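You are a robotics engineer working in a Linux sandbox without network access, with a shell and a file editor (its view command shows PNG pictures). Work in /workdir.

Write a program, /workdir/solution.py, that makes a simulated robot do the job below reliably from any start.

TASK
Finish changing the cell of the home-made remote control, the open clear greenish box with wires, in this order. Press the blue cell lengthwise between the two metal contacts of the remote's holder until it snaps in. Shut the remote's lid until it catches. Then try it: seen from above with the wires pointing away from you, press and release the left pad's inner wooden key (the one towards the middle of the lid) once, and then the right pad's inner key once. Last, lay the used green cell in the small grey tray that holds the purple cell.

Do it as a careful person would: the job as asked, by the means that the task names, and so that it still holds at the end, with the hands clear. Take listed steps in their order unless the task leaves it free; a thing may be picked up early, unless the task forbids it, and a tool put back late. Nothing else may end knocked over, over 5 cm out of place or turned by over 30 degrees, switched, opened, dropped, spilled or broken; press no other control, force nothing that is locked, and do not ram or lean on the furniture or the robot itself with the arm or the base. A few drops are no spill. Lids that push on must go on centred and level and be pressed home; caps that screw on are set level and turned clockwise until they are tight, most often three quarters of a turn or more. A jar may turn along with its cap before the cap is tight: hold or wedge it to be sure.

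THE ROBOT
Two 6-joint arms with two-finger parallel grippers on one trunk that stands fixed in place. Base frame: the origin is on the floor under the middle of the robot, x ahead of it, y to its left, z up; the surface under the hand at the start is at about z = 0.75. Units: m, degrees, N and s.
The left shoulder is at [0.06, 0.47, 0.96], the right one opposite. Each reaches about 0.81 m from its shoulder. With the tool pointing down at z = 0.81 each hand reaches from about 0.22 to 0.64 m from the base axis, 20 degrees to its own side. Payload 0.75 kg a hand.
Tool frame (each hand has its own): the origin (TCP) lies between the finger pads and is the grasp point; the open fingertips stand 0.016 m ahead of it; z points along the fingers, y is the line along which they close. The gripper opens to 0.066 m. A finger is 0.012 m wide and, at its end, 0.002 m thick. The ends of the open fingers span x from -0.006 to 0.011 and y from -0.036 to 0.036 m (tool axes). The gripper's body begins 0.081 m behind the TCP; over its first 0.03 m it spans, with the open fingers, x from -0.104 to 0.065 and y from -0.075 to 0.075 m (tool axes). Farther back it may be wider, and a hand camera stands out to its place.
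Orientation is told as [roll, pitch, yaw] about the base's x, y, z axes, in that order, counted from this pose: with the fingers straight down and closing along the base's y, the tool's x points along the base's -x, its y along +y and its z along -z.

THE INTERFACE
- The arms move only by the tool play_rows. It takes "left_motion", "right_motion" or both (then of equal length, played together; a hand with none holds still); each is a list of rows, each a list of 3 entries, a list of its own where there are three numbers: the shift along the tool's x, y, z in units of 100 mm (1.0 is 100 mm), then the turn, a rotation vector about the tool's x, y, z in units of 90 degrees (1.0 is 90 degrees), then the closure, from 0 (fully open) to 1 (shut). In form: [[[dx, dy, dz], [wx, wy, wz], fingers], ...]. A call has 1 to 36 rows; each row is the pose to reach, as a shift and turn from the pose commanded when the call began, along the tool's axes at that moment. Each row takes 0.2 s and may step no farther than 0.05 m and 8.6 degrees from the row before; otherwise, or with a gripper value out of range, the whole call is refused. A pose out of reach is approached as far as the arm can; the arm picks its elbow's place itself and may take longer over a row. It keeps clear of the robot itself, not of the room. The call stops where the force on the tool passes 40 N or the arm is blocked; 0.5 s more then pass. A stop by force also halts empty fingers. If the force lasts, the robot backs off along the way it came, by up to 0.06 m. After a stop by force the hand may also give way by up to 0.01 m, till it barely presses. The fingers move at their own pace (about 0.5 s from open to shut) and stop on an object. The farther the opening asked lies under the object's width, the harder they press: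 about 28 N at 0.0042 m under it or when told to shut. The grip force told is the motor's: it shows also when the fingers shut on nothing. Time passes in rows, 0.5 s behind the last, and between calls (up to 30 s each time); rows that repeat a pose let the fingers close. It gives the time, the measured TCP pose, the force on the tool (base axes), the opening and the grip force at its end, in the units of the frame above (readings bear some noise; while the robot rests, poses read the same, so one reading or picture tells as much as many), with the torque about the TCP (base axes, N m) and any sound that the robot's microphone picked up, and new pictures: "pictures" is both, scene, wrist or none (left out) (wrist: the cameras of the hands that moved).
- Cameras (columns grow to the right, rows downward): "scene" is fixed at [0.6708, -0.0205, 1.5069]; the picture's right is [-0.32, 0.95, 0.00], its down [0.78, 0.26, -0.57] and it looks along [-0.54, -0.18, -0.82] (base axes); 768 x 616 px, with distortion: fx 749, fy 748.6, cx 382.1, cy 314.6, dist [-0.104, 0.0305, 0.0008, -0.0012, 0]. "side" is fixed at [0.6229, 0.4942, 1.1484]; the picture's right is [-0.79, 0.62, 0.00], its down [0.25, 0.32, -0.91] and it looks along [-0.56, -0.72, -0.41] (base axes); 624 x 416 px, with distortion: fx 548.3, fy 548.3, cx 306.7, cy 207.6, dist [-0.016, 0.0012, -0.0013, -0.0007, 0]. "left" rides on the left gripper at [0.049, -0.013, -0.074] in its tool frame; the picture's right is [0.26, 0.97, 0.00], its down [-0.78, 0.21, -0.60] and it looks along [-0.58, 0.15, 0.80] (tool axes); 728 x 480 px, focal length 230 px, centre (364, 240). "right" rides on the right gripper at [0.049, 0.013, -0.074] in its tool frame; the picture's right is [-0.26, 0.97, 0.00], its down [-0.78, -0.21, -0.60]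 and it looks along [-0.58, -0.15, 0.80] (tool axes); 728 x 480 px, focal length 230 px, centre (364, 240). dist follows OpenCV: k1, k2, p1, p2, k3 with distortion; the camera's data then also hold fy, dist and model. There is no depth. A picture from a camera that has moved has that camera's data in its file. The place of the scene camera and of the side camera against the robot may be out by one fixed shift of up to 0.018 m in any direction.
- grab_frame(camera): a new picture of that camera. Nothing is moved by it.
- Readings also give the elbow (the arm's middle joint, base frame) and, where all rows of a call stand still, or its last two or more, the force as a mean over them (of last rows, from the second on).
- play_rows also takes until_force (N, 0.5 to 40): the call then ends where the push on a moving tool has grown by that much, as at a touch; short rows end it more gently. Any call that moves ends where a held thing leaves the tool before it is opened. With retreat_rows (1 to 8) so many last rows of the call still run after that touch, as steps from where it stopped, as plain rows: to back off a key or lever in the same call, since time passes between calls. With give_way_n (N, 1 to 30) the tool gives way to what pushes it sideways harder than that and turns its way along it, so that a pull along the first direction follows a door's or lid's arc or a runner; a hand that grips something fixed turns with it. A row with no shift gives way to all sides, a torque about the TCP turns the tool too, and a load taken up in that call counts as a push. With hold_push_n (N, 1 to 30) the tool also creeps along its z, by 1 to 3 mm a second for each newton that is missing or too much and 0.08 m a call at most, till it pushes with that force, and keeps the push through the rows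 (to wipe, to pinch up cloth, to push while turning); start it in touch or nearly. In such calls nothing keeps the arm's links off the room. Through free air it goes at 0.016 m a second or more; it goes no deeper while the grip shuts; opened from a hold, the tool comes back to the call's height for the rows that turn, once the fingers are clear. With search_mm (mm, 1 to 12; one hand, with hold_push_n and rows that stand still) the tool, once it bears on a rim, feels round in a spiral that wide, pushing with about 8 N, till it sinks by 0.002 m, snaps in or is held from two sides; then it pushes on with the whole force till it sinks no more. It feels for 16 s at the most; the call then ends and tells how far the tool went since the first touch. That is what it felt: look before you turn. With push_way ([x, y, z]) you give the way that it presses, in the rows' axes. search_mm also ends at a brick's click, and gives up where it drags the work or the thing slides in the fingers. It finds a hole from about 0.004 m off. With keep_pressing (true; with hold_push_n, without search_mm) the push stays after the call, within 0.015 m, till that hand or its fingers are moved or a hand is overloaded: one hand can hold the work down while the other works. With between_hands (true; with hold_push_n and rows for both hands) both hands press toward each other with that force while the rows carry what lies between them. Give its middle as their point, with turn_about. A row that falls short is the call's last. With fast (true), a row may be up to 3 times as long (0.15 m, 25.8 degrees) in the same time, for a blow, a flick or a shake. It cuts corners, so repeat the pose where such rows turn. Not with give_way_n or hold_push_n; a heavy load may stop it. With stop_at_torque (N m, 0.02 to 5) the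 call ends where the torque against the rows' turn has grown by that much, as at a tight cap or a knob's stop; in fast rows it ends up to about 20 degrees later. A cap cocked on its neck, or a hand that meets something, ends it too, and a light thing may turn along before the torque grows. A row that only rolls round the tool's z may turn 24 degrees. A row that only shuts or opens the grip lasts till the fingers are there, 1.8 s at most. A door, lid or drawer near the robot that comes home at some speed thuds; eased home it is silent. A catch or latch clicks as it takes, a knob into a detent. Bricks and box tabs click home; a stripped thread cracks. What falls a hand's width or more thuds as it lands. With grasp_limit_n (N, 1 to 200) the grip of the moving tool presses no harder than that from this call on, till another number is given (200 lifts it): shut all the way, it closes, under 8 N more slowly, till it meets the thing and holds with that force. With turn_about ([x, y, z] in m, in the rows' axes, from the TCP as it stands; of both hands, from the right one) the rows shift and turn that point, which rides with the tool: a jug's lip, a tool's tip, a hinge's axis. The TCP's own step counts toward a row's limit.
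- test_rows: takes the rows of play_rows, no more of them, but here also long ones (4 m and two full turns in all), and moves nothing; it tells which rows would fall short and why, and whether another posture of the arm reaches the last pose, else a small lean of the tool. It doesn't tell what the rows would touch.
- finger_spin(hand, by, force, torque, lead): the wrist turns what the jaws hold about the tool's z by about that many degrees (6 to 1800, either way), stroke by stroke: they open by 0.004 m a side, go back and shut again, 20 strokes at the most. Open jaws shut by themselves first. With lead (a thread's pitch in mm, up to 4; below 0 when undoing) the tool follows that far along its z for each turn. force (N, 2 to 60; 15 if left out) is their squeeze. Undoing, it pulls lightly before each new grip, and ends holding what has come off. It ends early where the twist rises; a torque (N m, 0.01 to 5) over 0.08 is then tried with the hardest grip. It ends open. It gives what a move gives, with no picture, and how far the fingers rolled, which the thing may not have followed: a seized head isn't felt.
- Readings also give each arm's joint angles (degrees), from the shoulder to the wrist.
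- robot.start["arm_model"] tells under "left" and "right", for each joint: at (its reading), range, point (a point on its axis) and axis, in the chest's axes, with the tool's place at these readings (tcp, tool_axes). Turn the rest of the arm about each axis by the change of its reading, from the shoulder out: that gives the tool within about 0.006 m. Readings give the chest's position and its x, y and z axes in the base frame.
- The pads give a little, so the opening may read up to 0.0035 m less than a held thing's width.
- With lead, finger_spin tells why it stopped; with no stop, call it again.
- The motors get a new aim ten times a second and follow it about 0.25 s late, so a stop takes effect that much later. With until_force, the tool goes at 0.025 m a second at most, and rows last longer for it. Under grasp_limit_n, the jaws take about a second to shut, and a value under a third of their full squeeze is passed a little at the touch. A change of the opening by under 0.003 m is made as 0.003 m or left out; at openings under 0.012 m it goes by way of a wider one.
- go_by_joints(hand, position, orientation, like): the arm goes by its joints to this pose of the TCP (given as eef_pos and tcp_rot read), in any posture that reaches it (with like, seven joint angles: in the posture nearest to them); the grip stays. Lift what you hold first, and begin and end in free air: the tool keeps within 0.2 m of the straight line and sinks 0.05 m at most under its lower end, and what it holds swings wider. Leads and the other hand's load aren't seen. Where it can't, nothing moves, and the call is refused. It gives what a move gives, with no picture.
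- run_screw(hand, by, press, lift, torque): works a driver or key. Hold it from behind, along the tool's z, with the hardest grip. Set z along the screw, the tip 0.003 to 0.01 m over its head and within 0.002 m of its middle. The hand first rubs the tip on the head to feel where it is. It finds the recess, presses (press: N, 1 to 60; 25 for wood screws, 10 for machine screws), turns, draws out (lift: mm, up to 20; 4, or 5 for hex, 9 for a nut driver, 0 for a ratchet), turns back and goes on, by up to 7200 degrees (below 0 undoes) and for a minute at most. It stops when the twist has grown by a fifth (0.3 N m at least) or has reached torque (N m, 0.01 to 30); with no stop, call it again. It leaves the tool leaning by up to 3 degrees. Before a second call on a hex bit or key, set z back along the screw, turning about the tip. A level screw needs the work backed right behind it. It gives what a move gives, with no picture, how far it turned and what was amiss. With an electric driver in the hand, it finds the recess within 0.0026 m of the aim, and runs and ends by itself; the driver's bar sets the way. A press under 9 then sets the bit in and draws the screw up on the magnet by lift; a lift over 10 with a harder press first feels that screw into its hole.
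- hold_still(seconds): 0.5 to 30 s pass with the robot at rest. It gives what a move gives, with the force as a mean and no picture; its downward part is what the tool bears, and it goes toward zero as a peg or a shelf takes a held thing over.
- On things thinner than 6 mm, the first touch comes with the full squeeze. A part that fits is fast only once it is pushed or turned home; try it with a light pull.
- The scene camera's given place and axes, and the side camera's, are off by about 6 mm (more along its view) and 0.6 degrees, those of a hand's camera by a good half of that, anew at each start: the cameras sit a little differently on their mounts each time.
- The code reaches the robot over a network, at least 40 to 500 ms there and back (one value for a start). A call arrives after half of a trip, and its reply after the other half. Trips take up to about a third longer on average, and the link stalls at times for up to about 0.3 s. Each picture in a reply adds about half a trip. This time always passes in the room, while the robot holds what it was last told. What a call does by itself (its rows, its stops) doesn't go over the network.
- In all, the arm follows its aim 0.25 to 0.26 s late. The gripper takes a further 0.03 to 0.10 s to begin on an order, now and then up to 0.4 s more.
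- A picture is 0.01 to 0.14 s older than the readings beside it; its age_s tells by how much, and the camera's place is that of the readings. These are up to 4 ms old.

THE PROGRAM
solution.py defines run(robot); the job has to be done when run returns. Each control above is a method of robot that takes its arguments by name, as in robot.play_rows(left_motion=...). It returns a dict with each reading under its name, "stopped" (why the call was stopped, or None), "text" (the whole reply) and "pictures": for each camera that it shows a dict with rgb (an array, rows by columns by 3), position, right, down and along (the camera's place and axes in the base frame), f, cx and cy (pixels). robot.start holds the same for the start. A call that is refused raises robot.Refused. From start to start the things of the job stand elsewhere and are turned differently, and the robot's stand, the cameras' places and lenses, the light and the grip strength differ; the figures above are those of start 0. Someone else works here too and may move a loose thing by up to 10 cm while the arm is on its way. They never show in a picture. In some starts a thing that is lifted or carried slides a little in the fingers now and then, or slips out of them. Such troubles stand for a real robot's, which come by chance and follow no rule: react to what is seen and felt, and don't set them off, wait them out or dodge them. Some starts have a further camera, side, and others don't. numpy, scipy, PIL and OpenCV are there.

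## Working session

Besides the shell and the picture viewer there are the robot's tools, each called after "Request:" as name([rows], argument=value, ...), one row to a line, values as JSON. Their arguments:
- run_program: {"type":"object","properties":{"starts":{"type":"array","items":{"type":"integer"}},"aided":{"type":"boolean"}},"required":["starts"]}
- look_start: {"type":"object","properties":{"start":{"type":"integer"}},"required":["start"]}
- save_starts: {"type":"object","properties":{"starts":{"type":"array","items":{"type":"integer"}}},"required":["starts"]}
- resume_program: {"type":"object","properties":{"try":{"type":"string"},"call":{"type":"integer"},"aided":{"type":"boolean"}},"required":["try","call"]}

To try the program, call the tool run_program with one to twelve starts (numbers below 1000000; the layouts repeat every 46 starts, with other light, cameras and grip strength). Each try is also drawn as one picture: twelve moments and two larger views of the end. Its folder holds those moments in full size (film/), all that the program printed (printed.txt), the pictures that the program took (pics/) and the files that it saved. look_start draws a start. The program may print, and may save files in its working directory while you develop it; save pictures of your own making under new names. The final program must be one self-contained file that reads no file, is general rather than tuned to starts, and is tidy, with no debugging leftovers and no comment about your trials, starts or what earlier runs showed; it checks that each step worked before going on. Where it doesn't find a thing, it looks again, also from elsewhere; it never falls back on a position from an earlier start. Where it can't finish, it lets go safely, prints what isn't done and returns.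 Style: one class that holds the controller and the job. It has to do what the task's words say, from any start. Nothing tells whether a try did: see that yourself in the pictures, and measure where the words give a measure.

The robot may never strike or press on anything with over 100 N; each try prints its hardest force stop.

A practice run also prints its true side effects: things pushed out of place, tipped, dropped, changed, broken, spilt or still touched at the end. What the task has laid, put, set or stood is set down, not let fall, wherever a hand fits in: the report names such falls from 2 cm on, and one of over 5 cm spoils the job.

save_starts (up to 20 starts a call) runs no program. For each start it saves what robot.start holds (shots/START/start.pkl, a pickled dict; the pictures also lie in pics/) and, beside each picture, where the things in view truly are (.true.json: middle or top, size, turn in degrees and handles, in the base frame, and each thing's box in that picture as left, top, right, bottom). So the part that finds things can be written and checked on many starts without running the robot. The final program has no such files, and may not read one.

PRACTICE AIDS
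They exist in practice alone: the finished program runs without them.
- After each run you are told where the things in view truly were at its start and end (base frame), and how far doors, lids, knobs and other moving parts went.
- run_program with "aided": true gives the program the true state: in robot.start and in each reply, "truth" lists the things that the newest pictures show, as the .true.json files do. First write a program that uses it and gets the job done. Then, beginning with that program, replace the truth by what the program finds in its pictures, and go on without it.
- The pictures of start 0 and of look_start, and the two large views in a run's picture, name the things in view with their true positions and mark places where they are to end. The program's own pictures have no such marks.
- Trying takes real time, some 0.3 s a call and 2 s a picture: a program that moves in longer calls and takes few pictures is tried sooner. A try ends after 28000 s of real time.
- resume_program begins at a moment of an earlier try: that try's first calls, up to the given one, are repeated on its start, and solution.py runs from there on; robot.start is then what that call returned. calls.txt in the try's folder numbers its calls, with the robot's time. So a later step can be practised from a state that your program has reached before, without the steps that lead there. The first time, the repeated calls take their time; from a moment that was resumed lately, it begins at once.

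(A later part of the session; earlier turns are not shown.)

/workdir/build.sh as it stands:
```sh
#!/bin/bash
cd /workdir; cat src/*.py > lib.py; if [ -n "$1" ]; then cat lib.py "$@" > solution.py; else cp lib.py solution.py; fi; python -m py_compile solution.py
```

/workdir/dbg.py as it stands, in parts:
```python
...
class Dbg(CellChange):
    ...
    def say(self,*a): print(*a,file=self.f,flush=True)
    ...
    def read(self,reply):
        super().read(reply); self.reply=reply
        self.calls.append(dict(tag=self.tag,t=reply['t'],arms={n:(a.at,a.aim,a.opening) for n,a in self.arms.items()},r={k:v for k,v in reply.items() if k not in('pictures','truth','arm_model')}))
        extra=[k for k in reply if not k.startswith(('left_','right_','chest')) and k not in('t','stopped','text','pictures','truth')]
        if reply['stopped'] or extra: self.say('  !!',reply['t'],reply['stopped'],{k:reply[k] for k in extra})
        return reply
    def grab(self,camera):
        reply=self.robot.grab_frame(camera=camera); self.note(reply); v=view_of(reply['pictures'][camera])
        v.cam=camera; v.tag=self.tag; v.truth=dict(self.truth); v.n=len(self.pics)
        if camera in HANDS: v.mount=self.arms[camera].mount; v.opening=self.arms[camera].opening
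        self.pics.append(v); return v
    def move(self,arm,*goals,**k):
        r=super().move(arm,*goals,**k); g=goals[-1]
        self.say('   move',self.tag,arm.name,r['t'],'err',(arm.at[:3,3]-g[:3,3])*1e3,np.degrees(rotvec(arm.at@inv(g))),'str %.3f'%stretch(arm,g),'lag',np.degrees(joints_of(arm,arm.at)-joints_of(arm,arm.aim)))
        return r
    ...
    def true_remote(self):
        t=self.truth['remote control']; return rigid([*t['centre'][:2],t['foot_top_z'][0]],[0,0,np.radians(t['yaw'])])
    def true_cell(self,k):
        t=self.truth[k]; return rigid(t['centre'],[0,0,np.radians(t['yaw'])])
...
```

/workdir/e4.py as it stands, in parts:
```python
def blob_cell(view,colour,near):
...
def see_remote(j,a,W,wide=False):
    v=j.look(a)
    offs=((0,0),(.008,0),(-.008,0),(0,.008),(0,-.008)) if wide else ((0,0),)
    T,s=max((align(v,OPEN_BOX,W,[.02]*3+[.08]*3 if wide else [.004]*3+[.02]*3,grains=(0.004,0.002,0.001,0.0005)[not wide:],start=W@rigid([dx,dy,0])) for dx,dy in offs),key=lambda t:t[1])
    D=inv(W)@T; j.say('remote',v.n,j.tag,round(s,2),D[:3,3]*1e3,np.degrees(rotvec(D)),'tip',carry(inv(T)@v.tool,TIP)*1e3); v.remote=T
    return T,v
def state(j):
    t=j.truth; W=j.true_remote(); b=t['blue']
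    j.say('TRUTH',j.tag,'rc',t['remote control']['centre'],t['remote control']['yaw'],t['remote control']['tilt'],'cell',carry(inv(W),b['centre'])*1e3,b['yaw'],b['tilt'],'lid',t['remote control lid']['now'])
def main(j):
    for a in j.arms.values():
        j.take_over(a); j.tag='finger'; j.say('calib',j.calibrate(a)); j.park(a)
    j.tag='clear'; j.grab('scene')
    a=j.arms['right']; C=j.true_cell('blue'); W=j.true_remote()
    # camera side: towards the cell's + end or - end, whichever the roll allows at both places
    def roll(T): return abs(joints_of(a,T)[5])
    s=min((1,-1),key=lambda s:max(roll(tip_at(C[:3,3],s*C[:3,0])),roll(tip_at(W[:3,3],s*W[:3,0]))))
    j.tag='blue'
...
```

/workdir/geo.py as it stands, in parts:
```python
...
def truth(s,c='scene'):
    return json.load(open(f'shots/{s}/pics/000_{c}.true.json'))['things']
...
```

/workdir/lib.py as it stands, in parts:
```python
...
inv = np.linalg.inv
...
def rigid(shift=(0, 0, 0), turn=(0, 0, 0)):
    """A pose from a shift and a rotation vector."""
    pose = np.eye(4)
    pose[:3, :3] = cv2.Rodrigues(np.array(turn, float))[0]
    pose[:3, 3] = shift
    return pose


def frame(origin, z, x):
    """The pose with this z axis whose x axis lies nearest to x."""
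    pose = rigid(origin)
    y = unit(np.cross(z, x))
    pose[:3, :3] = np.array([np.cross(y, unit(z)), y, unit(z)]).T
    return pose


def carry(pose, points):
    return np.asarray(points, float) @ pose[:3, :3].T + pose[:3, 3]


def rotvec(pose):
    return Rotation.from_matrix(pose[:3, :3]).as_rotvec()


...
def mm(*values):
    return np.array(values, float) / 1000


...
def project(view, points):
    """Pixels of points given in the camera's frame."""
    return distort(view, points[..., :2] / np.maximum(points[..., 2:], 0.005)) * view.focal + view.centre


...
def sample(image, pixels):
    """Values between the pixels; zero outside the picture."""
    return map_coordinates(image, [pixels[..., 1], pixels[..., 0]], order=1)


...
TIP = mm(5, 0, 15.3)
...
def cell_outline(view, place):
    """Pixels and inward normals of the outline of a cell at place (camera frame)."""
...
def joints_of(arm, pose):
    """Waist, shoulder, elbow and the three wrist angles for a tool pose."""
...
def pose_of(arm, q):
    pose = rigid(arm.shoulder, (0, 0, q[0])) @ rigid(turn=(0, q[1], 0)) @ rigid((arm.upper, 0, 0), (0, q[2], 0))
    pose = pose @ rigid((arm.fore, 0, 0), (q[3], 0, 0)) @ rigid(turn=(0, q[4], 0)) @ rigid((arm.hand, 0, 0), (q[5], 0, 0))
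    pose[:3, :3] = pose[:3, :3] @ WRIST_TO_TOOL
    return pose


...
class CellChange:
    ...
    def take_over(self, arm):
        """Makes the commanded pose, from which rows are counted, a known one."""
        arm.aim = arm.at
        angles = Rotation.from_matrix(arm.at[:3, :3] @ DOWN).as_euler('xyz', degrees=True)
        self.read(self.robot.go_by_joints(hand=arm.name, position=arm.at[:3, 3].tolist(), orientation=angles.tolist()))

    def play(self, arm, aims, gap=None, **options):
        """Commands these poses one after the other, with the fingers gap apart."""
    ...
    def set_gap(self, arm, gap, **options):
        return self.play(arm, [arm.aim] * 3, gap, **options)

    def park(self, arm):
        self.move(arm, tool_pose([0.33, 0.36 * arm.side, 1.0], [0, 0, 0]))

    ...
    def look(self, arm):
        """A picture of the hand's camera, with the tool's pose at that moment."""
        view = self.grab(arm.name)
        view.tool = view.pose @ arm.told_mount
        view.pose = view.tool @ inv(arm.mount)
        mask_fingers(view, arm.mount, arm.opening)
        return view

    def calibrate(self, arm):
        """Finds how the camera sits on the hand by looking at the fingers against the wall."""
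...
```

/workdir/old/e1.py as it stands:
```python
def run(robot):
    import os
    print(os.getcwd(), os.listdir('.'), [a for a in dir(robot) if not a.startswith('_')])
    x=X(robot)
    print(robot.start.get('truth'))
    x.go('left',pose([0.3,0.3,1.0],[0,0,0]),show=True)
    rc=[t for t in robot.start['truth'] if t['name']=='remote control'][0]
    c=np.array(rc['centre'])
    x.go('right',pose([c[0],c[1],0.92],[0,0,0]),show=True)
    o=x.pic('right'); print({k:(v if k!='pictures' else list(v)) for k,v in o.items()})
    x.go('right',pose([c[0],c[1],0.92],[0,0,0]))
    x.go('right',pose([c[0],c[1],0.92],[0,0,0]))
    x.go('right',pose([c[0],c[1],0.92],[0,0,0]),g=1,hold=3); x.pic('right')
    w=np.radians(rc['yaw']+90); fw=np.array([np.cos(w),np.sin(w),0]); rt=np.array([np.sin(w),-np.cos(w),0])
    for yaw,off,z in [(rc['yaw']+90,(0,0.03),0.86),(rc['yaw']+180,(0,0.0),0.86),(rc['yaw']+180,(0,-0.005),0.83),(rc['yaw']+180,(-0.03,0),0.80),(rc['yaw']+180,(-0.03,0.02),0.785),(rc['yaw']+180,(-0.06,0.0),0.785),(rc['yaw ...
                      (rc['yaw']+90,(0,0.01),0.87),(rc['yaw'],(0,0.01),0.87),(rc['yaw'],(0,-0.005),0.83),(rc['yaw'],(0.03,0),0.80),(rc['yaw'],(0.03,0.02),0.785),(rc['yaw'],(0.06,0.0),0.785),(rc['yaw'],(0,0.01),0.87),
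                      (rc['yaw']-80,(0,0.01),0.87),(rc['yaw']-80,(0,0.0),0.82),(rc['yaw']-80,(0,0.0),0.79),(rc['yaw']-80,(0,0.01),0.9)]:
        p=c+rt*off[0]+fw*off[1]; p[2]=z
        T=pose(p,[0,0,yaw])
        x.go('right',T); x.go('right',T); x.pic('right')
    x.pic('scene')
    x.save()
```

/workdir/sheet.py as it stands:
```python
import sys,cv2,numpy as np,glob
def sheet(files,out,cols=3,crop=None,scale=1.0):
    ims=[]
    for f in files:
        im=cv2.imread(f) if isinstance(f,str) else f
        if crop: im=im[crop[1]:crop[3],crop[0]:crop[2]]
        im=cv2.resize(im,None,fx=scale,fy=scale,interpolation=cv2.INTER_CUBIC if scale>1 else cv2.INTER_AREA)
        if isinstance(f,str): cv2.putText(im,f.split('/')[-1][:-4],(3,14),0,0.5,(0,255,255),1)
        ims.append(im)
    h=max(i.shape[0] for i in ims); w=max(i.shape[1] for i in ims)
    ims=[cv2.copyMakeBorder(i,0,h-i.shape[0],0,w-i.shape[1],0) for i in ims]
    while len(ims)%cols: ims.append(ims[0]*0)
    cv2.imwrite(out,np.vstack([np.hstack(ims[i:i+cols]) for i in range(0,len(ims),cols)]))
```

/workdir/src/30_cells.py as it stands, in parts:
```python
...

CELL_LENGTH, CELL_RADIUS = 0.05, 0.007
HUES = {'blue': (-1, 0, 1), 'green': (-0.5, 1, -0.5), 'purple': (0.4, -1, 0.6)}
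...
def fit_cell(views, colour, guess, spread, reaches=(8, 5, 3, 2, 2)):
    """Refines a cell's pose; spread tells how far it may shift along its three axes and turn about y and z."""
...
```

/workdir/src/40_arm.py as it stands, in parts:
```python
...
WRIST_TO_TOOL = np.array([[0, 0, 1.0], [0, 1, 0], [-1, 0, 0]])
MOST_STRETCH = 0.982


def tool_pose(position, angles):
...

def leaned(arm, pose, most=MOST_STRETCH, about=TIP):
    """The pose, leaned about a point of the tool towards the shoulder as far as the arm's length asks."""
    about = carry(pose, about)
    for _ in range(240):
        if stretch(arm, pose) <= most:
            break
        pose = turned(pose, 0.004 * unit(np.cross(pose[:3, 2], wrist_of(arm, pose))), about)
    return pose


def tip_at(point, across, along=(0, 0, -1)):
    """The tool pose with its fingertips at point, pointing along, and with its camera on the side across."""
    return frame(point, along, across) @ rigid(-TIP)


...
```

```bash
cd /workdir; cat runs/006_start13/log.txt | cut -c1-220 | tail -n +7
```

```text
   move finger left 9.6 err [-0.7  0.   2.4] [-0.5 -0.5  0.1] str 0.623 lag [-0.  -0.2  0.2  0.  -0.4  0. ]
  !! 13.4 None {"right joints allow a turn about the tool's z of": [100.0, -250.0]}
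   move finger right 13.4 err [ 0.3 -0.1  5.9] [ 0.2 -0.6 -0.1] str 0.576 lag [ 0.2 -0.   0.   0.3  0.5 -0.3]
  !! 14.6 None {"right joints allow a turn about the tool's z of": [100.0, -250.0]}
  !! 16.2 None {"right joints allow a turn about the tool's z of": [100.0, -250.0]}
calib 1.0
  !! 19.4 None {"right joints allow a turn about the tool's z of": [150.0, -190.0]}
   move finger right 19.4 err [-0.5 -0.7  2.6] [ 0.4 -0.3 -0.1] str 0.623 lag [-0.1 -0.1  0.2 -0.  -0.1 -0.1]
  !! 23.4 None {"right joints allow a turn about the tool's z of": [210.0, -130.0]}
   move blue right 23.4 err [-0.4 -2.2 -2.3] [ 0.1 -0.  -0.2] str 0.667 lag [-0.3  0.   1.3  0.  -0.3 -0. ]
cell 5 0.98 1.0 [-1.7 -8.3  0.4] [-0.  -0.3 -0.5]
  !! 25.1 None {"right joints allow a turn about the tool's z of": [210.0, -130.0]}
   move blue right 25.1 err [-0.2  1.4  1.2] [0.  0.1 0.3] str 0.636 lag [ 0.2  0.1 -0.1  0.1  0.4 -0.3]
cell 6 0.93 1.0 [ 0.7 -6.4 -0.2] [-0.  -1.9 -1.1]
  !! 26.5 None {"right joints allow a turn about the tool's z of": [210.0, -130.0]}
   move blue right 26.5 err [-1.1 -0.7 -1.6] [-0.3  0.   0.5] str 0.636 lag [ 0.2  0.2  0.2  0.   0.1 -0.3]
cell 7 0.96 1.0 [ 1.8 -6.1  1.3] [-0.  -4.4 -1.3]
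  !! 28.2 None {"right joints allow a turn about the tool's z of": [200.0, -140.0]}
   move blue right 28.2 err [-0.2  2.5 -0. ] [-0.1 -0.1  0.4] str 0.657 lag [ 0.1  0.4  0.5  0.1  0.  -0.2]
before grip 8 0.91 1.0 [ 2.2 -0.7 -2.8] [57.3  0.7  0.7]
  !! 29.8 None {"right joints allow a turn about the tool's z of": [200.0, -140.0]}
grip 0.0126 32.8
held 9 0.89 0.59 [ 2.4 -0.1 -3.3] [57.3  0.1  1.8] 0.0126
  !! 31.7 None {"right joints allow a turn about the tool's z of": [210.0, -140.0]}
   move held right 31.7 err [0.6 1.2 3.5] [ 0.7 -0.2 -0.3] str 0.688 lag [-0.   2.3  0.7  0.1 -0.2  0. ]
held 10 0.93 0.61 [ 2.2 -0.1 -0.7] [57.3  0.3  1.8] 0.0126
  !! 36.1 None {"right joints allow a turn about the tool's z of": [300.0, -40.0]}
   move held right 36.1 err [-0.2  0.3 -0.2] [ 0.1 -0.1 -0.2] str 0.776 lag [ 0.1  0.2  0.8 -0.  -0.3  0.2]
remote 11 over 0.46 [-0.7 -6.7  1.5] [ 0.8  1.5 -0.7] tip [ -3.8 -12.9 112.6]
TRUTH over rc [0.389, -0.119, 0.76] -3.0 0 cell [ -2.2 -16.1 115. ] -2.0 10 lid 121.4
  !! 38.9 None {"right joints allow a turn about the tool's z of": [300.0, -40.0]}
   move over right 38.9 err [0.4 0.4 0.1] [ 0.  -0.4  0.1] str 0.753 lag [ 0.2  0.2  0.2 -0.4 -0.2  0.4]
remote 12 over 0.47 [2.5 1.5 0.5] [-1.6 -1.  -0.3] tip [ -2.2 -24.1  58.6]
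held 13 0.89 0.61 [ 1.6 -0.6  1.3] [57.2 -0.   3.7] 0.0126
  z 0.06 cell in remote [ -1.4 -24.1  57. ]
TRUTH over rc [0.389, -0.119, 0.76] -3.0 0 cell [ -0.7 -24.1  61. ] -2.0 10 lid 121.4
  !! 40.8 None {"right joints allow a turn about the tool's z of": [300.0, -40.0]}
   move over right 40.8 err [-0.4 -1.7 -0.9] [-0.5  0.3  0. ] str 0.749 lag [-0.1  0.4  0.   0.1  0.5 -0.3]
remote 15 over 0.49 [ 1.3 -0.   0.1] [-1.8 -0.1 -0.6] tip [ -2.3 -24.9  34.8]
held 16 0.79 0.61 [ 0.6 -0.8  2.2] [57.2  0.1  3. ] 0.0126
  z 0.035 cell in remote [ -2.4 -24.7  32.2]
TRUTH over rc [0.389, -0.119, 0.76] -3.0 0 cell [ -0.8 -23.1  39. ] -3.0 12 lid 121.4
  !! 42.4 None {"right joints allow a turn about the tool's z of": [300.0, -50.0]}
   move over right 42.4 err [ 0.1 -0.6  0.4] [ 0.1 -0.1 -0.1] str 0.763 lag [-0.2  0.1  1.   0.1 -0.5 -0.1]
remote 18 over 0.46 [ 0.2 -0.1  0.1] [-0.2 -0.6  0. ] tip [  0.1 -22.8  28.9]
held 19 0.82 0.61 [ 0.3 -0.9  2.4] [57.2  0.   3. ] 0.0126
  z 0.026 cell in remote [ -0.1 -22.5  25.9]
TRUTH over rc [0.389, -0.119, 0.76] -3.0 0 cell [  2.1 -20.9  33. ] -4.0 13 lid 121.4
  !! 44.0 None {"right joints allow a turn about the tool's z of": [300.0, -50.0]}
   move over right 44.0 err [0.8 0.6 0.2] [ 0.  -0.3 -0.2] str 0.760 lag [-0.   0.2  0.  -0.1  0.1  0.3]
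remote 21 over 0.44 [ 0.2  0.1 -0.3] [-0.2 -0.1  0. ] tip [  0.9 -21.9  24. ]
held 22 0.86 0.61 [ 0.3 -0.9  2.5] [57.2  0.1  2.9] 0.0126
  z 0.021 cell in remote [  0.6 -21.5  21.5]
TRUTH over rc [0.389, -0.119, 0.76] -3.0 0 cell [  3.1 -20.9  28. ] -4.0 13 lid 121.5
  !! 45.6 None {"right joints allow a turn about the tool's z of": [300.0, -50.0]}
   move over right 45.6 err [0.4 1.3 0.2] [ 0.1  0.1 -0.3] str 0.761 lag [ 0.2  0.4  0.5 -0.   0.4  0.4]
remote 24 over 0.43 [0.1 0.5 0.5] [-0.3  0.2 -0. ] tip [  0.5 -21.   19.5]
held 25 0.79 0.61 [ 0.1 -0.9  2.6] [57.3  0.   2.4] 0.0126
  z 0.017 cell in remote [  0.  -21.2  16.6]
TRUTH over rc [0.389, -0.119, 0.76] -3.0 0 cell [  3.  -19.9  24. ] -4.0 13 lid 121.5
  !! 47.2 None {"right joints allow a turn about the tool's z of": [300.0, -50.0]}
   move over right 47.2 err [ 0.3  0.8 -0.4] [-0.1  0.3 -0.2] str 0.766 lag [0.1 0.5 0.4 0.  0.2 0.2]
remote 27 over 0.44 [-0.2 -0.1  0.4] [-0.5  0.4  0. ] tip [  0.5 -21.5  16.1]
held 28 0.82 0.61 [ 0.2 -0.9  2.8] [57.2  0.   2.4] 0.0126
  z 0.014 cell in remote [  0.3 -21.2  12.8]
TRUTH over rc [0.389, -0.119, 0.76] -3.0 0 cell [  3.  -19.9  21. ] -4.0 14 lid 121.6
  !! 48.8 None {"right joints allow a turn about the tool's z of": [300.0, -50.0]}
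   move over right 48.8 err [0.5 0.9 0.3] [ 0.2 -0.1  0. ] str 0.770 lag [-0.1  0.2  0.8  0.1 -0.5  0.1]
remote 30 over 0.43 [ 0.2 -0.1 -0.1] [-0.2 -0.   0. ] tip [  0.7 -21.2  15.6]
held 31 0.96 0.61 [ 0.1 -0.9  2.7] [57.3  0.   1.7] 0.0126
  z 0.012 cell in remote [  0.1 -21.   12.5]
TRUTH over rc [0.389, -0.119, 0.76] -3.0 0 cell [  3.  -19.9  20. ] -4.0 14 lid 121.6
  !! 52.1 None {"right joints allow a turn about the tool's z of": [300.0, -50.0]}
remote 33 released 0.47 [ 0.9  0.1 -0. ] [0.  0.2 0.3] tip [ -0.9 -21.5  16. ]
TRUTH released rc [0.39, -0.119, 0.76] -3.0 0 cell [  0.2 -22.   15. ] -3.0 18 lid 121.8
  !! 54.1 None {"right joints allow a turn about the tool's z of": [300.0, -40.0]}
   move released right 54.1 err [0.2 0.1 1.7] [ 0.3 -0.  -0.3] str 0.778 lag [-0.2  2.3  1.   0.  -0.4  0.3]
remote 34 released 0.58 [-0.5 -0.6 -0.4] [0.8 0.1 0.5] tip [  0.8 -19.8  48.1]
TRUTH released rc [0.39, -0.119, 0.76] -3.0 0 cell [  0.2 -22.   15. ] -3.0 18 lid 121.8
  !! 55.9 None {"right joints allow a turn about the tool's z of": [300.0, -40.0]}
  !! 57.3 None {"right joints allow a turn about the tool's z of": [300.0, -40.0]}
   move released right 57.3 err [0.  1.8 2.4] [ 0.3 -0.2 -0.1] str 0.781 lag [ 0.3 -0.   0.9 -0.2  0.1  0.4]
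remote 36 released 0.54 [ 0.4  0.8 -0.1] [ 0.4 -0.3 -0. ] tip [  0.8 -20.1  37.9]
TRUTH released rc [0.39, -0.119, 0.76] -3.0 0 cell [  0.2 -22.   15. ] -3.0 18 lid 121.8
  !! 59.0 None {"right joints allow a turn about the tool's z of": [300.0, -40.0]}
   move press right 59.0 err [0.7 0.  0.5] [0.1 0.  0. ] str 0.777 lag [ 0.1  0.1 -0.  -0.1  0.3  0.1]
remote 37 press 0.49 [0.1 0.5 0.1] [-0.2  0.2 -0.1] tip [  1.2 -21.5  24.1]
TRUTH press rc [0.39, -0.119, 0.76] -3.0 0 cell [  0.2 -22.   15. ] -3.0 18 lid 121.8
  !! 60.3 None {"right joints allow a turn about the tool's z of": [300.0, -40.0]}
remote 38 press 0.49 [ 0.5 -0.1  0.6] [-0.3  0.1 -0. ] tip [  0.8 -21.6  20.8]
TRUTH press rc [0.39, -0.119, 0.76] -3.0 0 cell [  0.2 -22.   14. ] -3.0 19 lid 121.9
   F [1.9, 3.8, 8.7] [-0.27, 0.17, -0.01] [ 0.1 -0.2  0.  -0.   0.3  0.1]
  !! 61.6 None {"right joints allow a turn about the tool's z of": [300.0, -40.0]}
remote 39 press 0.48 [1.1 0.7 0.1] [-0.3  0.2 -0.1] tip [  0.9 -20.8  20.4]
TRUTH press rc [0.391, -0.119, 0.759] -3.0 0 cell [  0.1 -21.   14. ] -3.0 22 lid 121.9
   F [-0.5, 1.2, 14.7] [-0.24, 0.17, -0.08] [ 0.1 -0.7 -0.1  0.1  0.5  0.1]
  !! 63.0 None {"right joints allow a turn about the tool's z of": [300.0, -40.0]}
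remote 40 press 0.49 [ 1.   1.  -0.1] [-0.2  0.  -0.1] tip [  0.9 -20.6  20.2]
TRUTH press rc [0.393, -0.118, 0.759] -3.0 0 cell [ -0.9 -21.1  14. ] -3.0 23 lid 121.9
   F [2.1, 3.7, 19.8] [-0.27, 0.14, -0.06] [ 0.1 -1.2 -0.2  0.1  0.5  0. ]
  !! 64.3 None {"right joints allow a turn about the tool's z of": [300.0, -40.0]}
remote 41 press 0.49 [1.6 1.2 0. ] [-0.1  0.1 -0.1] tip [  0.9 -20.5  20. ]
TRUTH press rc [0.394, -0.116, 0.759] -3.0 0 cell [  0.1 -21.   14. ] -3.0 23 lid 122.0
   F [2.0, 3.0, 24.9] [-0.3, 0.08, -0.06] [ 0.1 -1.8 -0.3  0.   0.6  0.1]
  !! 65.7 None {"right joints allow a turn about the tool's z of": [300.0, -40.0]}
remote 42 press 0.48 [1.4 1.4 0.1] [-0.1  0.  -0.1] tip [  0.9 -20.4  19.9]
TRUTH press rc [0.395, -0.115, 0.759] -3.0 0 cell [  0.1 -21.   14. ] -3.0 24 lid 122.0
   F [0.1, 0.4, 28.7] [-0.28, 0.07, -0.06] [ 0.1 -2.3 -0.3 -0.   0.7  0. ]
  !! 67.2 None {"right joints allow a turn about the tool's z of": [300.0, -40.0]}
remote 43 press 0.49 [1.3 0.8 0.1] [-0.1 -0.1 -0.1] tip [  0.9 -20.1  19.8]
TRUTH press rc [0.397, -0.114, 0.759] -3.0 0 cell [ -0.9 -21.1  14. ] -2.0 26 lid 122.1
   F [-5.7, -4.4, 32.9] [-0.31, 0.0, -0.03] [ 0.2 -2.9 -0.4  0.   0.8  0. ]
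  !! 68.5 None {"right joints allow a turn about the tool's z of": [300.0, -40.0], 'heard': 'snap'}
remote 44 press 0.51 [-0.1 -4.8 -0.6] [ 0.7 -0.2 -0.2] tip [  0.9 -14.8   9.9]
TRUTH press rc [0.396, -0.119, 0.759] -4.0 0 cell [ -0.5 -22.1   9. ] -3.0 62 lid 122.5
   F [-2.2, -1.6, 27.3] [-0.19, 0.11, 0.01] [ 0.1 -2.2 -0.5  0.   0.4  0. ]
  !! 69.8 None {"right joints allow a turn about the tool's z of": [300.0, -40.0]}
remote 45 press 0.5 [ 0.3  0.4 -0.1] [ 0.4 -0.1  0. ] tip [  0.9 -14.8  10.1]
TRUTH press rc [0.396, -0.119, 0.759] -4.0 0 cell [  0.5 -22.    9. ] -3.0 62 lid 122.6
   F [-5.1, -3.5, 33.2] [-0.27, 0.29, 0.0] [ 0.2 -2.8 -0.5  0.   0.9 -0. ]
t: 69.8
left_eef_pos: [0.3273, 0.3611, 0.9984]
left_tcp_rot: [-0.2, 0.5, 0.2]
left_force: [-1.1, 0.8, 0.8]
left_torque: [0.02, -0.04, 0.03]
left_opening: 0.03
left_grip_force: 0.1
left_joint angles: [21.9, -11.7, 0.0, 114.7, 0.4, 77.4, 22.0]
left_elbow: [0.0581, 0.4708, 1.266]
right_eef_pos: [0.3933, -0.1381, 0.7783]
right_tcp_rot: [0.7, 1.4, 176.1]
right_force: [-5.1, -3.5, 33.2]
right_torque: [-0.27, 0.29, 0.0]
right_opening: 0.0
right_grip_force: 25.8
right_joint angles: [45.5, 37.8, 0.0, 89.7, -2.0, 52.1, -129.4]
right_elbow: [0.2219, -0.3051, 1.1612]
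right joints allow a turn about the tool's z of: [300.0, -40.0]
chest position: [-0.0005, 0.0001, 0.96]
chest axes: [[1.0, 0.0, 0.0005], [0.0, 1.0, 0.0], [-0.0005, 0.0, 1.0]]
  !! 73.4 None {"right joints allow a turn about the tool's z of": [300.0, -40.0]}
   move press right 73.4 err [ 0.6 -1.4  0.2] [ 0.2 -0.2  0.1] str 0.812 lag [-0.   2.1  1.4  0.1 -0.8 -0.3]
remote 46 press 0.61 [-4.  -2.   0.3] [1.2 0.5 0.4] tip [  4.5 -18.3 100.5]
TRUTH press rc [0.397, -0.119, 0.76] -4.0 0 cell [ -0.5 -22.1   9. ] -3.0 62 lid 122.6
```

```bash
cd /workdir
sed -i "s/'pictures','truth')\]/'pictures','truth') and 'joints allow' not in k]/" dbg.py
cat > show.py <<'E'
from lib import *
import pickle,sys,glob
from sheet import sheet
def load(run):
    L=pickle.load(open(glob.glob(f'runs/{run}*/log.pkl')[0],'rb'))
    for v in L['pics']: v.rgb=v.rgb.astype(np.float32); v.free=v.free.astype(np.float32)
    return L
def pic(v,crop=None,k=2,cell=True,pts=None):
    x0,y0,x1,y1=crop or (0,0,*v.rgb.shape[1::-1])
    im=cv2.resize(np.ascontiguousarray(v.rgb[y0:y1,x0:x1,::-1]).astype(np.uint8),None,fx=k,fy=k,interpolation=cv2.INTER_CUBIC)
    P=[]
    if cell and hasattr(v,'cell'): P+=list(cell_outline(v,inv(v.pose)@v.cell)[0])
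    if pts is not None: P+=list(project(v,carry(inv(v.pose),pts)))
    for p in P:
        ok=sample(v.free,p[None])[0]>.99
        cv2.circle(im,tuple(((p-[x0,y0]+.5)*k-.5).round().astype(int)),1,(0,255,255) if ok else (0,0,255),-1)
    cv2.putText(im,f'{v.n} {v.tag}',(3,14),0,.5,(255,255,255),1)
    return im
E
python - <<'E'
from show import *
P=load('006')['pics']
sheet([pic(P[i],(240,60,500,300)) for i in (7,8,9,10,22,31,34,37,46)],'v/a.png',3)
E
grep -n "" runs/006_start13/calls.txt | sed -n '58,72p' | cut -c1-100
```

```text
58:58 52.1 s play_rows
59:59 52.2 s grab_frame
60:60 54.1 s play_rows
61:61 54.2 s grab_frame
62:62 54.4 s grab_frame
63:63 55.9 s play_rows
64:64 57.3 s play_rows
65:65 57.4 s grab_frame
66:66 59.0 s play_rows
67:67 59.1 s grab_frame
68:68 60.3 s play_rows
69:69 60.4 s grab_frame
70:70 61.6 s play_rows
71:71 61.7 s grab_frame
72:72 63.0 s play_rows
```

View /workdir/v/a.png

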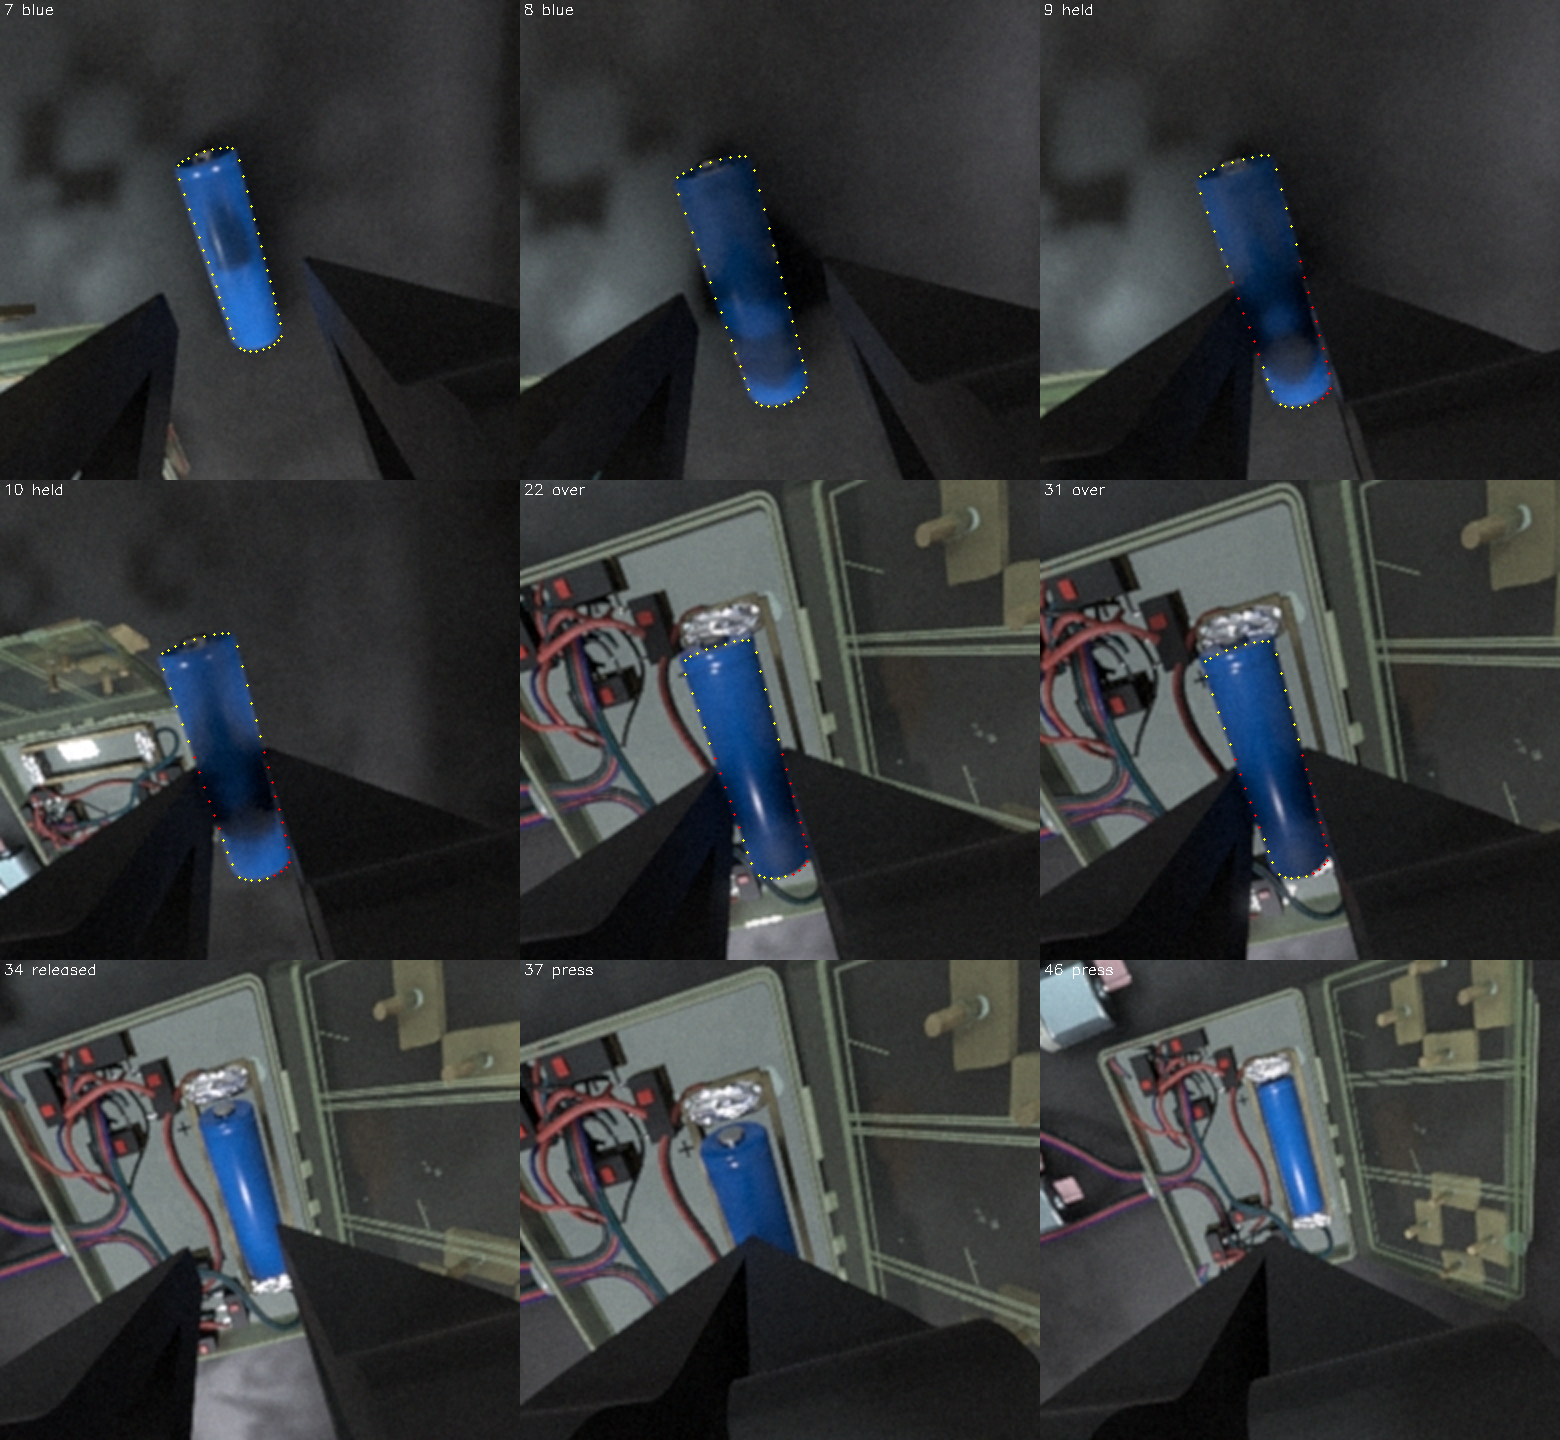

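```bash
cd /workdir; python - <<'E'
from show import *
np.set_printoptions(precision=2,suppress=True,linewidth=200)
L=load('006'); a=L['arms']['right']; X=[];Y=[]
def jac(a,q):
    T=pose_of(a,q); J=[]
    for j in range(6):
        d=np.zeros(6); d[j]=1e-5; U=pose_of(a,q+d); J.append(np.r_[U[:3,3]-T[:3,3],rotvec(U@inv(T))]/1e-5)
    return np.array(J).T
for c in L['calls'][8:]:
    at,aim,o=c['arms']['right']; q=joints_of(a,at); w=np.r_[c['r']['right_force'],c['r']['right_torque']]
    X.append(np.degrees(q-joints_of(a,aim))); Y.append(jac(a,q).T@w)
X=np.array(X);Y=np.array(Y)
for x,y in list(zip(X,Y))[-24:]: print(x,y)
for j in range(6): p=np.polyfit(X[:,j],Y[:,j],1); print(j,p,np.std(Y[:,j]-np.polyval(p,X[:,j])))
E
```

```text
[ 0.1   0.41  0.48 -0.08 -0.04  0.05] [-0.31 -1.04  0.35 -0.07  0.83  0.02]
[-0.    2.29  0.71  0.12 -0.2   0.02] [ 0.01  3.04  2.06  0.01 -0.26 -0.01]
[ 0.08  0.24  0.82 -0.01 -0.3   0.23] [ 0.66  1.88  5.96  0.25  3.23 -0.01]
[ 0.2   0.16  0.19 -0.38 -0.23  0.38] [ 0.44 -3.13 -3.12  0.11 -0.72  0.01]
[-0.14  0.38  0.01  0.1   0.48 -0.27] [-0.34 -1.63  0.17 -0.09  0.95  0.  ]
[-0.16  0.11  1.02  0.1  -0.45 -0.1 ] [-1.14  1.71  5.79 -0.13  3.1   0.04]
[-0.05  0.23  0.03 -0.12  0.11  0.26] [-0.51 -2.16 -1.43 -0.18  0.06  0.02]
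[ 0.15  0.39  0.5  -0.03  0.4   0.42] [-0.07  1.45  5.41  0.11  3.39 -0.  ]
[0.1  0.54 0.35 0.03 0.18 0.21] [ 0.52  1.7   5.61  0.3   2.98 -0.02]
[-0.12  0.21  0.82  0.11 -0.46  0.15] [-0.57  0.93  4.6   0.07  2.69  0.08]
[-0.1   0.26  0.67  0.07 -0.15  0.18] [-0.13  1.33  2.93  0.08  1.38 -0.02]
[-0.21  2.27  1.01  0.02 -0.4   0.33] [0.11 4.15 2.98 0.11 0.22 0.02]
[-0.16  2.3   0.53 -0.03  0.12  0.17] [-0.37  3.46  2.85 -0.05  0.42  0.01]
[ 0.27 -0.05  0.88 -0.15  0.14  0.43] [ 0.24  0.37  3.48  0.06  2.53 -0.04]
[ 0.11  0.1  -0.02 -0.07  0.26  0.15] [ 0.33 -2.46 -2.38  0.04 -0.49 -0.01]
[ 0.09 -0.17  0.03 -0.    0.25  0.1 ] [ 0.61 -4.4  -3.26  0.12 -0.43  0.  ]
[ 0.08 -0.66 -0.14  0.13  0.48  0.1 ] [ 0.48 -6.61 -3.38  0.15  0.28  0.07]
[ 0.09 -1.2  -0.18  0.08  0.5   0.04] [ 0.47 -9.62 -5.98  0.05 -0.45  0.05]
[ 0.11 -1.75 -0.28  0.03  0.59  0.08] [  0.27 -11.96  -7.05  -0.1   -0.39   0.05]
[ 0.14 -2.32 -0.34 -0.03  0.66  0.04] [  0.04 -13.27  -6.84  -0.18   0.18   0.05]
[ 0.18 -2.88 -0.4   0.02  0.77  0.04] [  0.4  -14.03  -5.12  -0.12   1.59   0.02]
[ 0.15 -2.19 -0.46  0.04  0.43  0.  ] [  0.21 -12.12  -5.28  -0.08   0.73  -0.02]
[ 0.16 -2.76 -0.53  0.04  0.92 -0.  ] [  0.53 -14.11  -5.23   0.08   1.56  -0.01]
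[-0.03  2.11  1.41  0.07 -0.82 -0.27] [-0.17  3.9   2.87 -0.07  0.17 -0.06]
0 [1.79 0.04] 0.3778432825287337
1 [ 3.88 -2.4 ] 2.12605824885971
2 [ 6.86 -2.1 ] 2.125582163546612
3 [-0.33  0.03] 0.14398073935037126
4 [-0.65  1.05] 1.3046683313945127
5 [0.01 0.01] 0.03945985721471724
```

```bash
cd /workdir; python - <<'E'
s=open('src/40_arm.py').read()
s=s.replace('''def leaned(''','''def give_of(arm, q, force):
    """How far the joints must be commanded past q for the fingertips to push with this force."""
    tip = carry(pose_of(arm, q), TIP)
    jacobian = np.array([carry(pose_of(arm, q + 1e-5 * step), TIP) - tip for step in np.eye(6)]) / 1e-5
    return jacobian @ force / STIFFNESS


def leaned(''').replace("MOST_STRETCH = 0.982\n","MOST_STRETCH = 0.982\nSTIFFNESS = np.array([250.0, 246.0, 700.0, 115.0, 115.0, 115.0])\n")
open('src/40_arm.py','w').write(s)
s=open('src/30_cells.py').read()
s=s.replace("CELL_LENGTH, CELL_RADIUS = 0.05, 0.007","CELL_LENGTH, CELL_RADIUS = 0.0487, 0.007")
open('src/30_cells.py','w').write(s)
s=open('e4.py').read()
head=s[:s.index("def main")]
open('e5.py','w').write(head+'''
import os
START=int(os.getcwd().split('start')[-1])
def main(j):
    for a in j.arms.values():
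        j.take_over(a); j.tag='finger'; j.say('calib',j.calibrate(a)); j.park(a)
    j.tag='clear'; j.grab('scene')
    a=j.arms['right']; C=j.true_cell('blue'); W=j.true_remote()
    def roll(T): return abs(joints_of(a,T)[5])
    s=min((1,-1),key=lambda s:max(roll(tip_at(C[:3,3],s*C[:3,0])),roll(tip_at(W[:3,3],s*W[:3,0])))); j.say('s',s)
    j.tag='blue'
    j.move(a,leaned(a,tip_at(C[:3,3]+[0,0,0.10],s*C[:3,0])),gap=0.04)
    for z in (0.05,0.025,None):
        v=j.look(a); G=blob_cell(v,'blue',C); C,sh,vis=fit_cell([v],'blue',G,[.005,.005,.005,.07,.1]); v.cell=C
        j.say('cell',v.n,round(sh,2),round(vis,2),(C[:3,3]-j.truth['blue']['centre'])*1e3,np.degrees(rotvec(inv(j.true_cell('blue'))@C)))
        if z: j.move(a,leaned(a,tip_at(C[:3,3]+[0,0,z],s*C[:3,0])),pace=0.015,gap=0.03)
    G=frame(C[:3,3]+[0,0,-0.003],np.cross(C[:3,0],np.cross(C[:3,0],[0,0,1])),s*C[:3,0])@rigid(-TIP)
    j.move(a,leaned(a,G),pace=0.008)
    v=j.look(a); C,sh,vis=fit_cell([v],'blue',C,[.003,.003,.003,.05,.1]); v.cell=C; H=inv(v.tool)@C; j.say('before grip',v.n,round(sh,2),vis,(H[:3,3]-TIP)*1e3,H[:3,0]*57.3)
    r=j.set_gap(a,0.0); j.say('grip',a.opening,r['right_grip_force'])
    j.tag='held'
    H=frame(H[:3,3]*[1,0,1],(0,0,-1),(1,0,0))@rigid(turn=(0,np.arcsin(H[2,0]*np.sign(H[0,0])),0))
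    def held():
        v=j.look(a); C,sh,vis=fit_cell([v],'blue',v.tool@H,[.003,.0005,.002,.05,.01]); G=inv(v.tool)@C; v.cell=C; j.say('held',v.n,round(sh,2),round(vis,2),(G[:3,3]-TIP)*1e3,G[:3,0]*57.3,a.opening)
    held()
    j.move(a,leaned(a,rigid([0,0,0.11])@a.at)); held()
    SEAT=mm(0,-22,0)
    def over(W,z): return leaned(a,W@frame(SEAT+[-0.0007,0,z],(0,0,1),(s,0,0))@inv(H))
    j.move(a,over(W,0.115)); j.tag='over'
    W,v=see_remote(j,a,W,True); state(j)
    for z in (0.06,0.035,0.024,0.019,0.016,0.014):
        j.move(a,over(W,z),pace=0.01,learn=z>0.02); W,v=see_remote(j,a,W)
        if z<0.03: j.say('  z',z,'cell in remote',carry(inv(W)@a.at,H[:3,3])*1e3); state(j)
    held()
    j.tag='released'
    j.set_gap(a,0.019)
    j.move(a,rigid(W[:3,2]*0.03)@a.at,pace=0.01); W,v=see_remote(j,a,W); state(j)
    def push(pose,forces,word):
        q=joints_of(a,pose); d=-W[:3,2]
        for F in forces:
            give=give_of(a,q,F*d); r=j.play(a,[pose_of(a,q-[0,0.005,0.007,0,0,0]+give)]*2)
            e=carry(inv(W),carry(a.at,TIP))-carry(inv(W),carry(pose,TIP))
            j.say('   F',F,r['right_force'],e*1e3,np.degrees(joints_of(a,a.at)-joints_of(a,a.aim)),r.get('heard'),a.opening); j.look(a); state(j)
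            if r.get('heard') and word: break
    X,gap={8:(0.016,0.006),26:(0.0,0.006),10:(0.016,0.0)}[START]
    j.move(a,W@tip_at(SEAT+[X,0,0.035],(s,0,0)),pace=0.01,gap=gap); W,v=see_remote(j,a,W)
    j.tag='press'
    j.move(a,W@tip_at(SEAT+[X,0,0.026],(s,0,0)),pace=0.005); W,v=see_remote(j,a,W); state(j)
    push(W@tip_at(SEAT+[X,0,0.021],(s,0,0)),range(0,36,4),'snap')
    j.move(a,W@tip_at(SEAT+[0,0,0.1],(s,0,0)),pace=0.01,gap=0); W,v=see_remote(j,a,W); state(j)
    j.tag='lid'; W0=j.true_remote()
    def lid(deg,r,t): c,n=np.cos(np.radians(deg)),np.sin(np.radians(deg)); return leaned(a,W@tip_at(mm(2,-37.7+r*c-t*n,14+r*n+t*c),(s,0,0)))
    j.move(a,leaned(a,W@tip_at(mm(2,-96,100),(s,0,0))),leaned(a,W@tip_at(mm(2,-96,62),(s,0,0))),pace=0.015); j.look(a); state(j)
    for deg in (110,95,80,65,50,35,20):
        j.move(a,lid(deg+7,60,10),lid(deg,60,10),pace=0.006); j.look(a); state(j)
    j.grab('side'); W=W@inv(W0)@j.true_remote(); W0=j.true_remote()
    j.move(a,W@tip_at(mm(2,26,40),(s,0,0)),pace=0.006); j.look(a); state(j)
    j.move(a,W@tip_at(mm(2,26,27),(s,0,0)),pace=0.006); j.look(a); state(j)
    push(W@tip_at(mm(2,26,22),(s,0,0)),range(0,28,3),'click')
    j.tag='shut'
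    for p in ((2,26,60),(0,0,110),(0,0,60),(-18,5,40)):
        j.move(a,W@tip_at(mm(*p),(s,0,0)),pace=0.015); j.look(a); state(j)
    W=W@inv(W0)@j.true_remote(); j.grab('scene')
    for name,(x,y) in (('left',(-17,5.5)),('right',(20.5,6.7))):
        j.tag=name
        j.move(a,W@tip_at(mm(x,y,45),(s,0,0)),W@tip_at(mm(x,y,33),(s,0,0)),pace=0.008)
        for z in (29,27,25,23,21,19):
            r=j.move(a,W@tip_at(mm(x,y,z),(s,0,0)),learn=False) if z==29 else j.play(a,[pose_of(a,joints_of(a,W@tip_at(mm(x,y,z),(s,0,0)))-[0,0.005,0.007,0,0,0])]*2)
            j.look(a); j.say(' key',z,carry(inv(W),carry(a.at,TIP))*1e3,r['right_force'],r.get('heard'),{k[:-4]:t['now'] for k,t in j.truth.items() if k.endswith(('key','flag')) and abs(t['now'])>1e-4})
        j.move(a,W@tip_at(mm(x,y,45),(s,0,0)),pace=0.008); j.look(a); state(j)
    j.tag='shut'
    for yaw in (0,90,180,270):
        T=W@rigid(turn=(0,0,np.radians(yaw)))@tip_at(mm(-10,0,70),(1,0,0))
        if roll(T)<2.8: j.move(a,leaned(a,T),gap=0.066); j.look(a)
''')
E
./build.sh dbg.py e5.py
```

```text
(no output)
```

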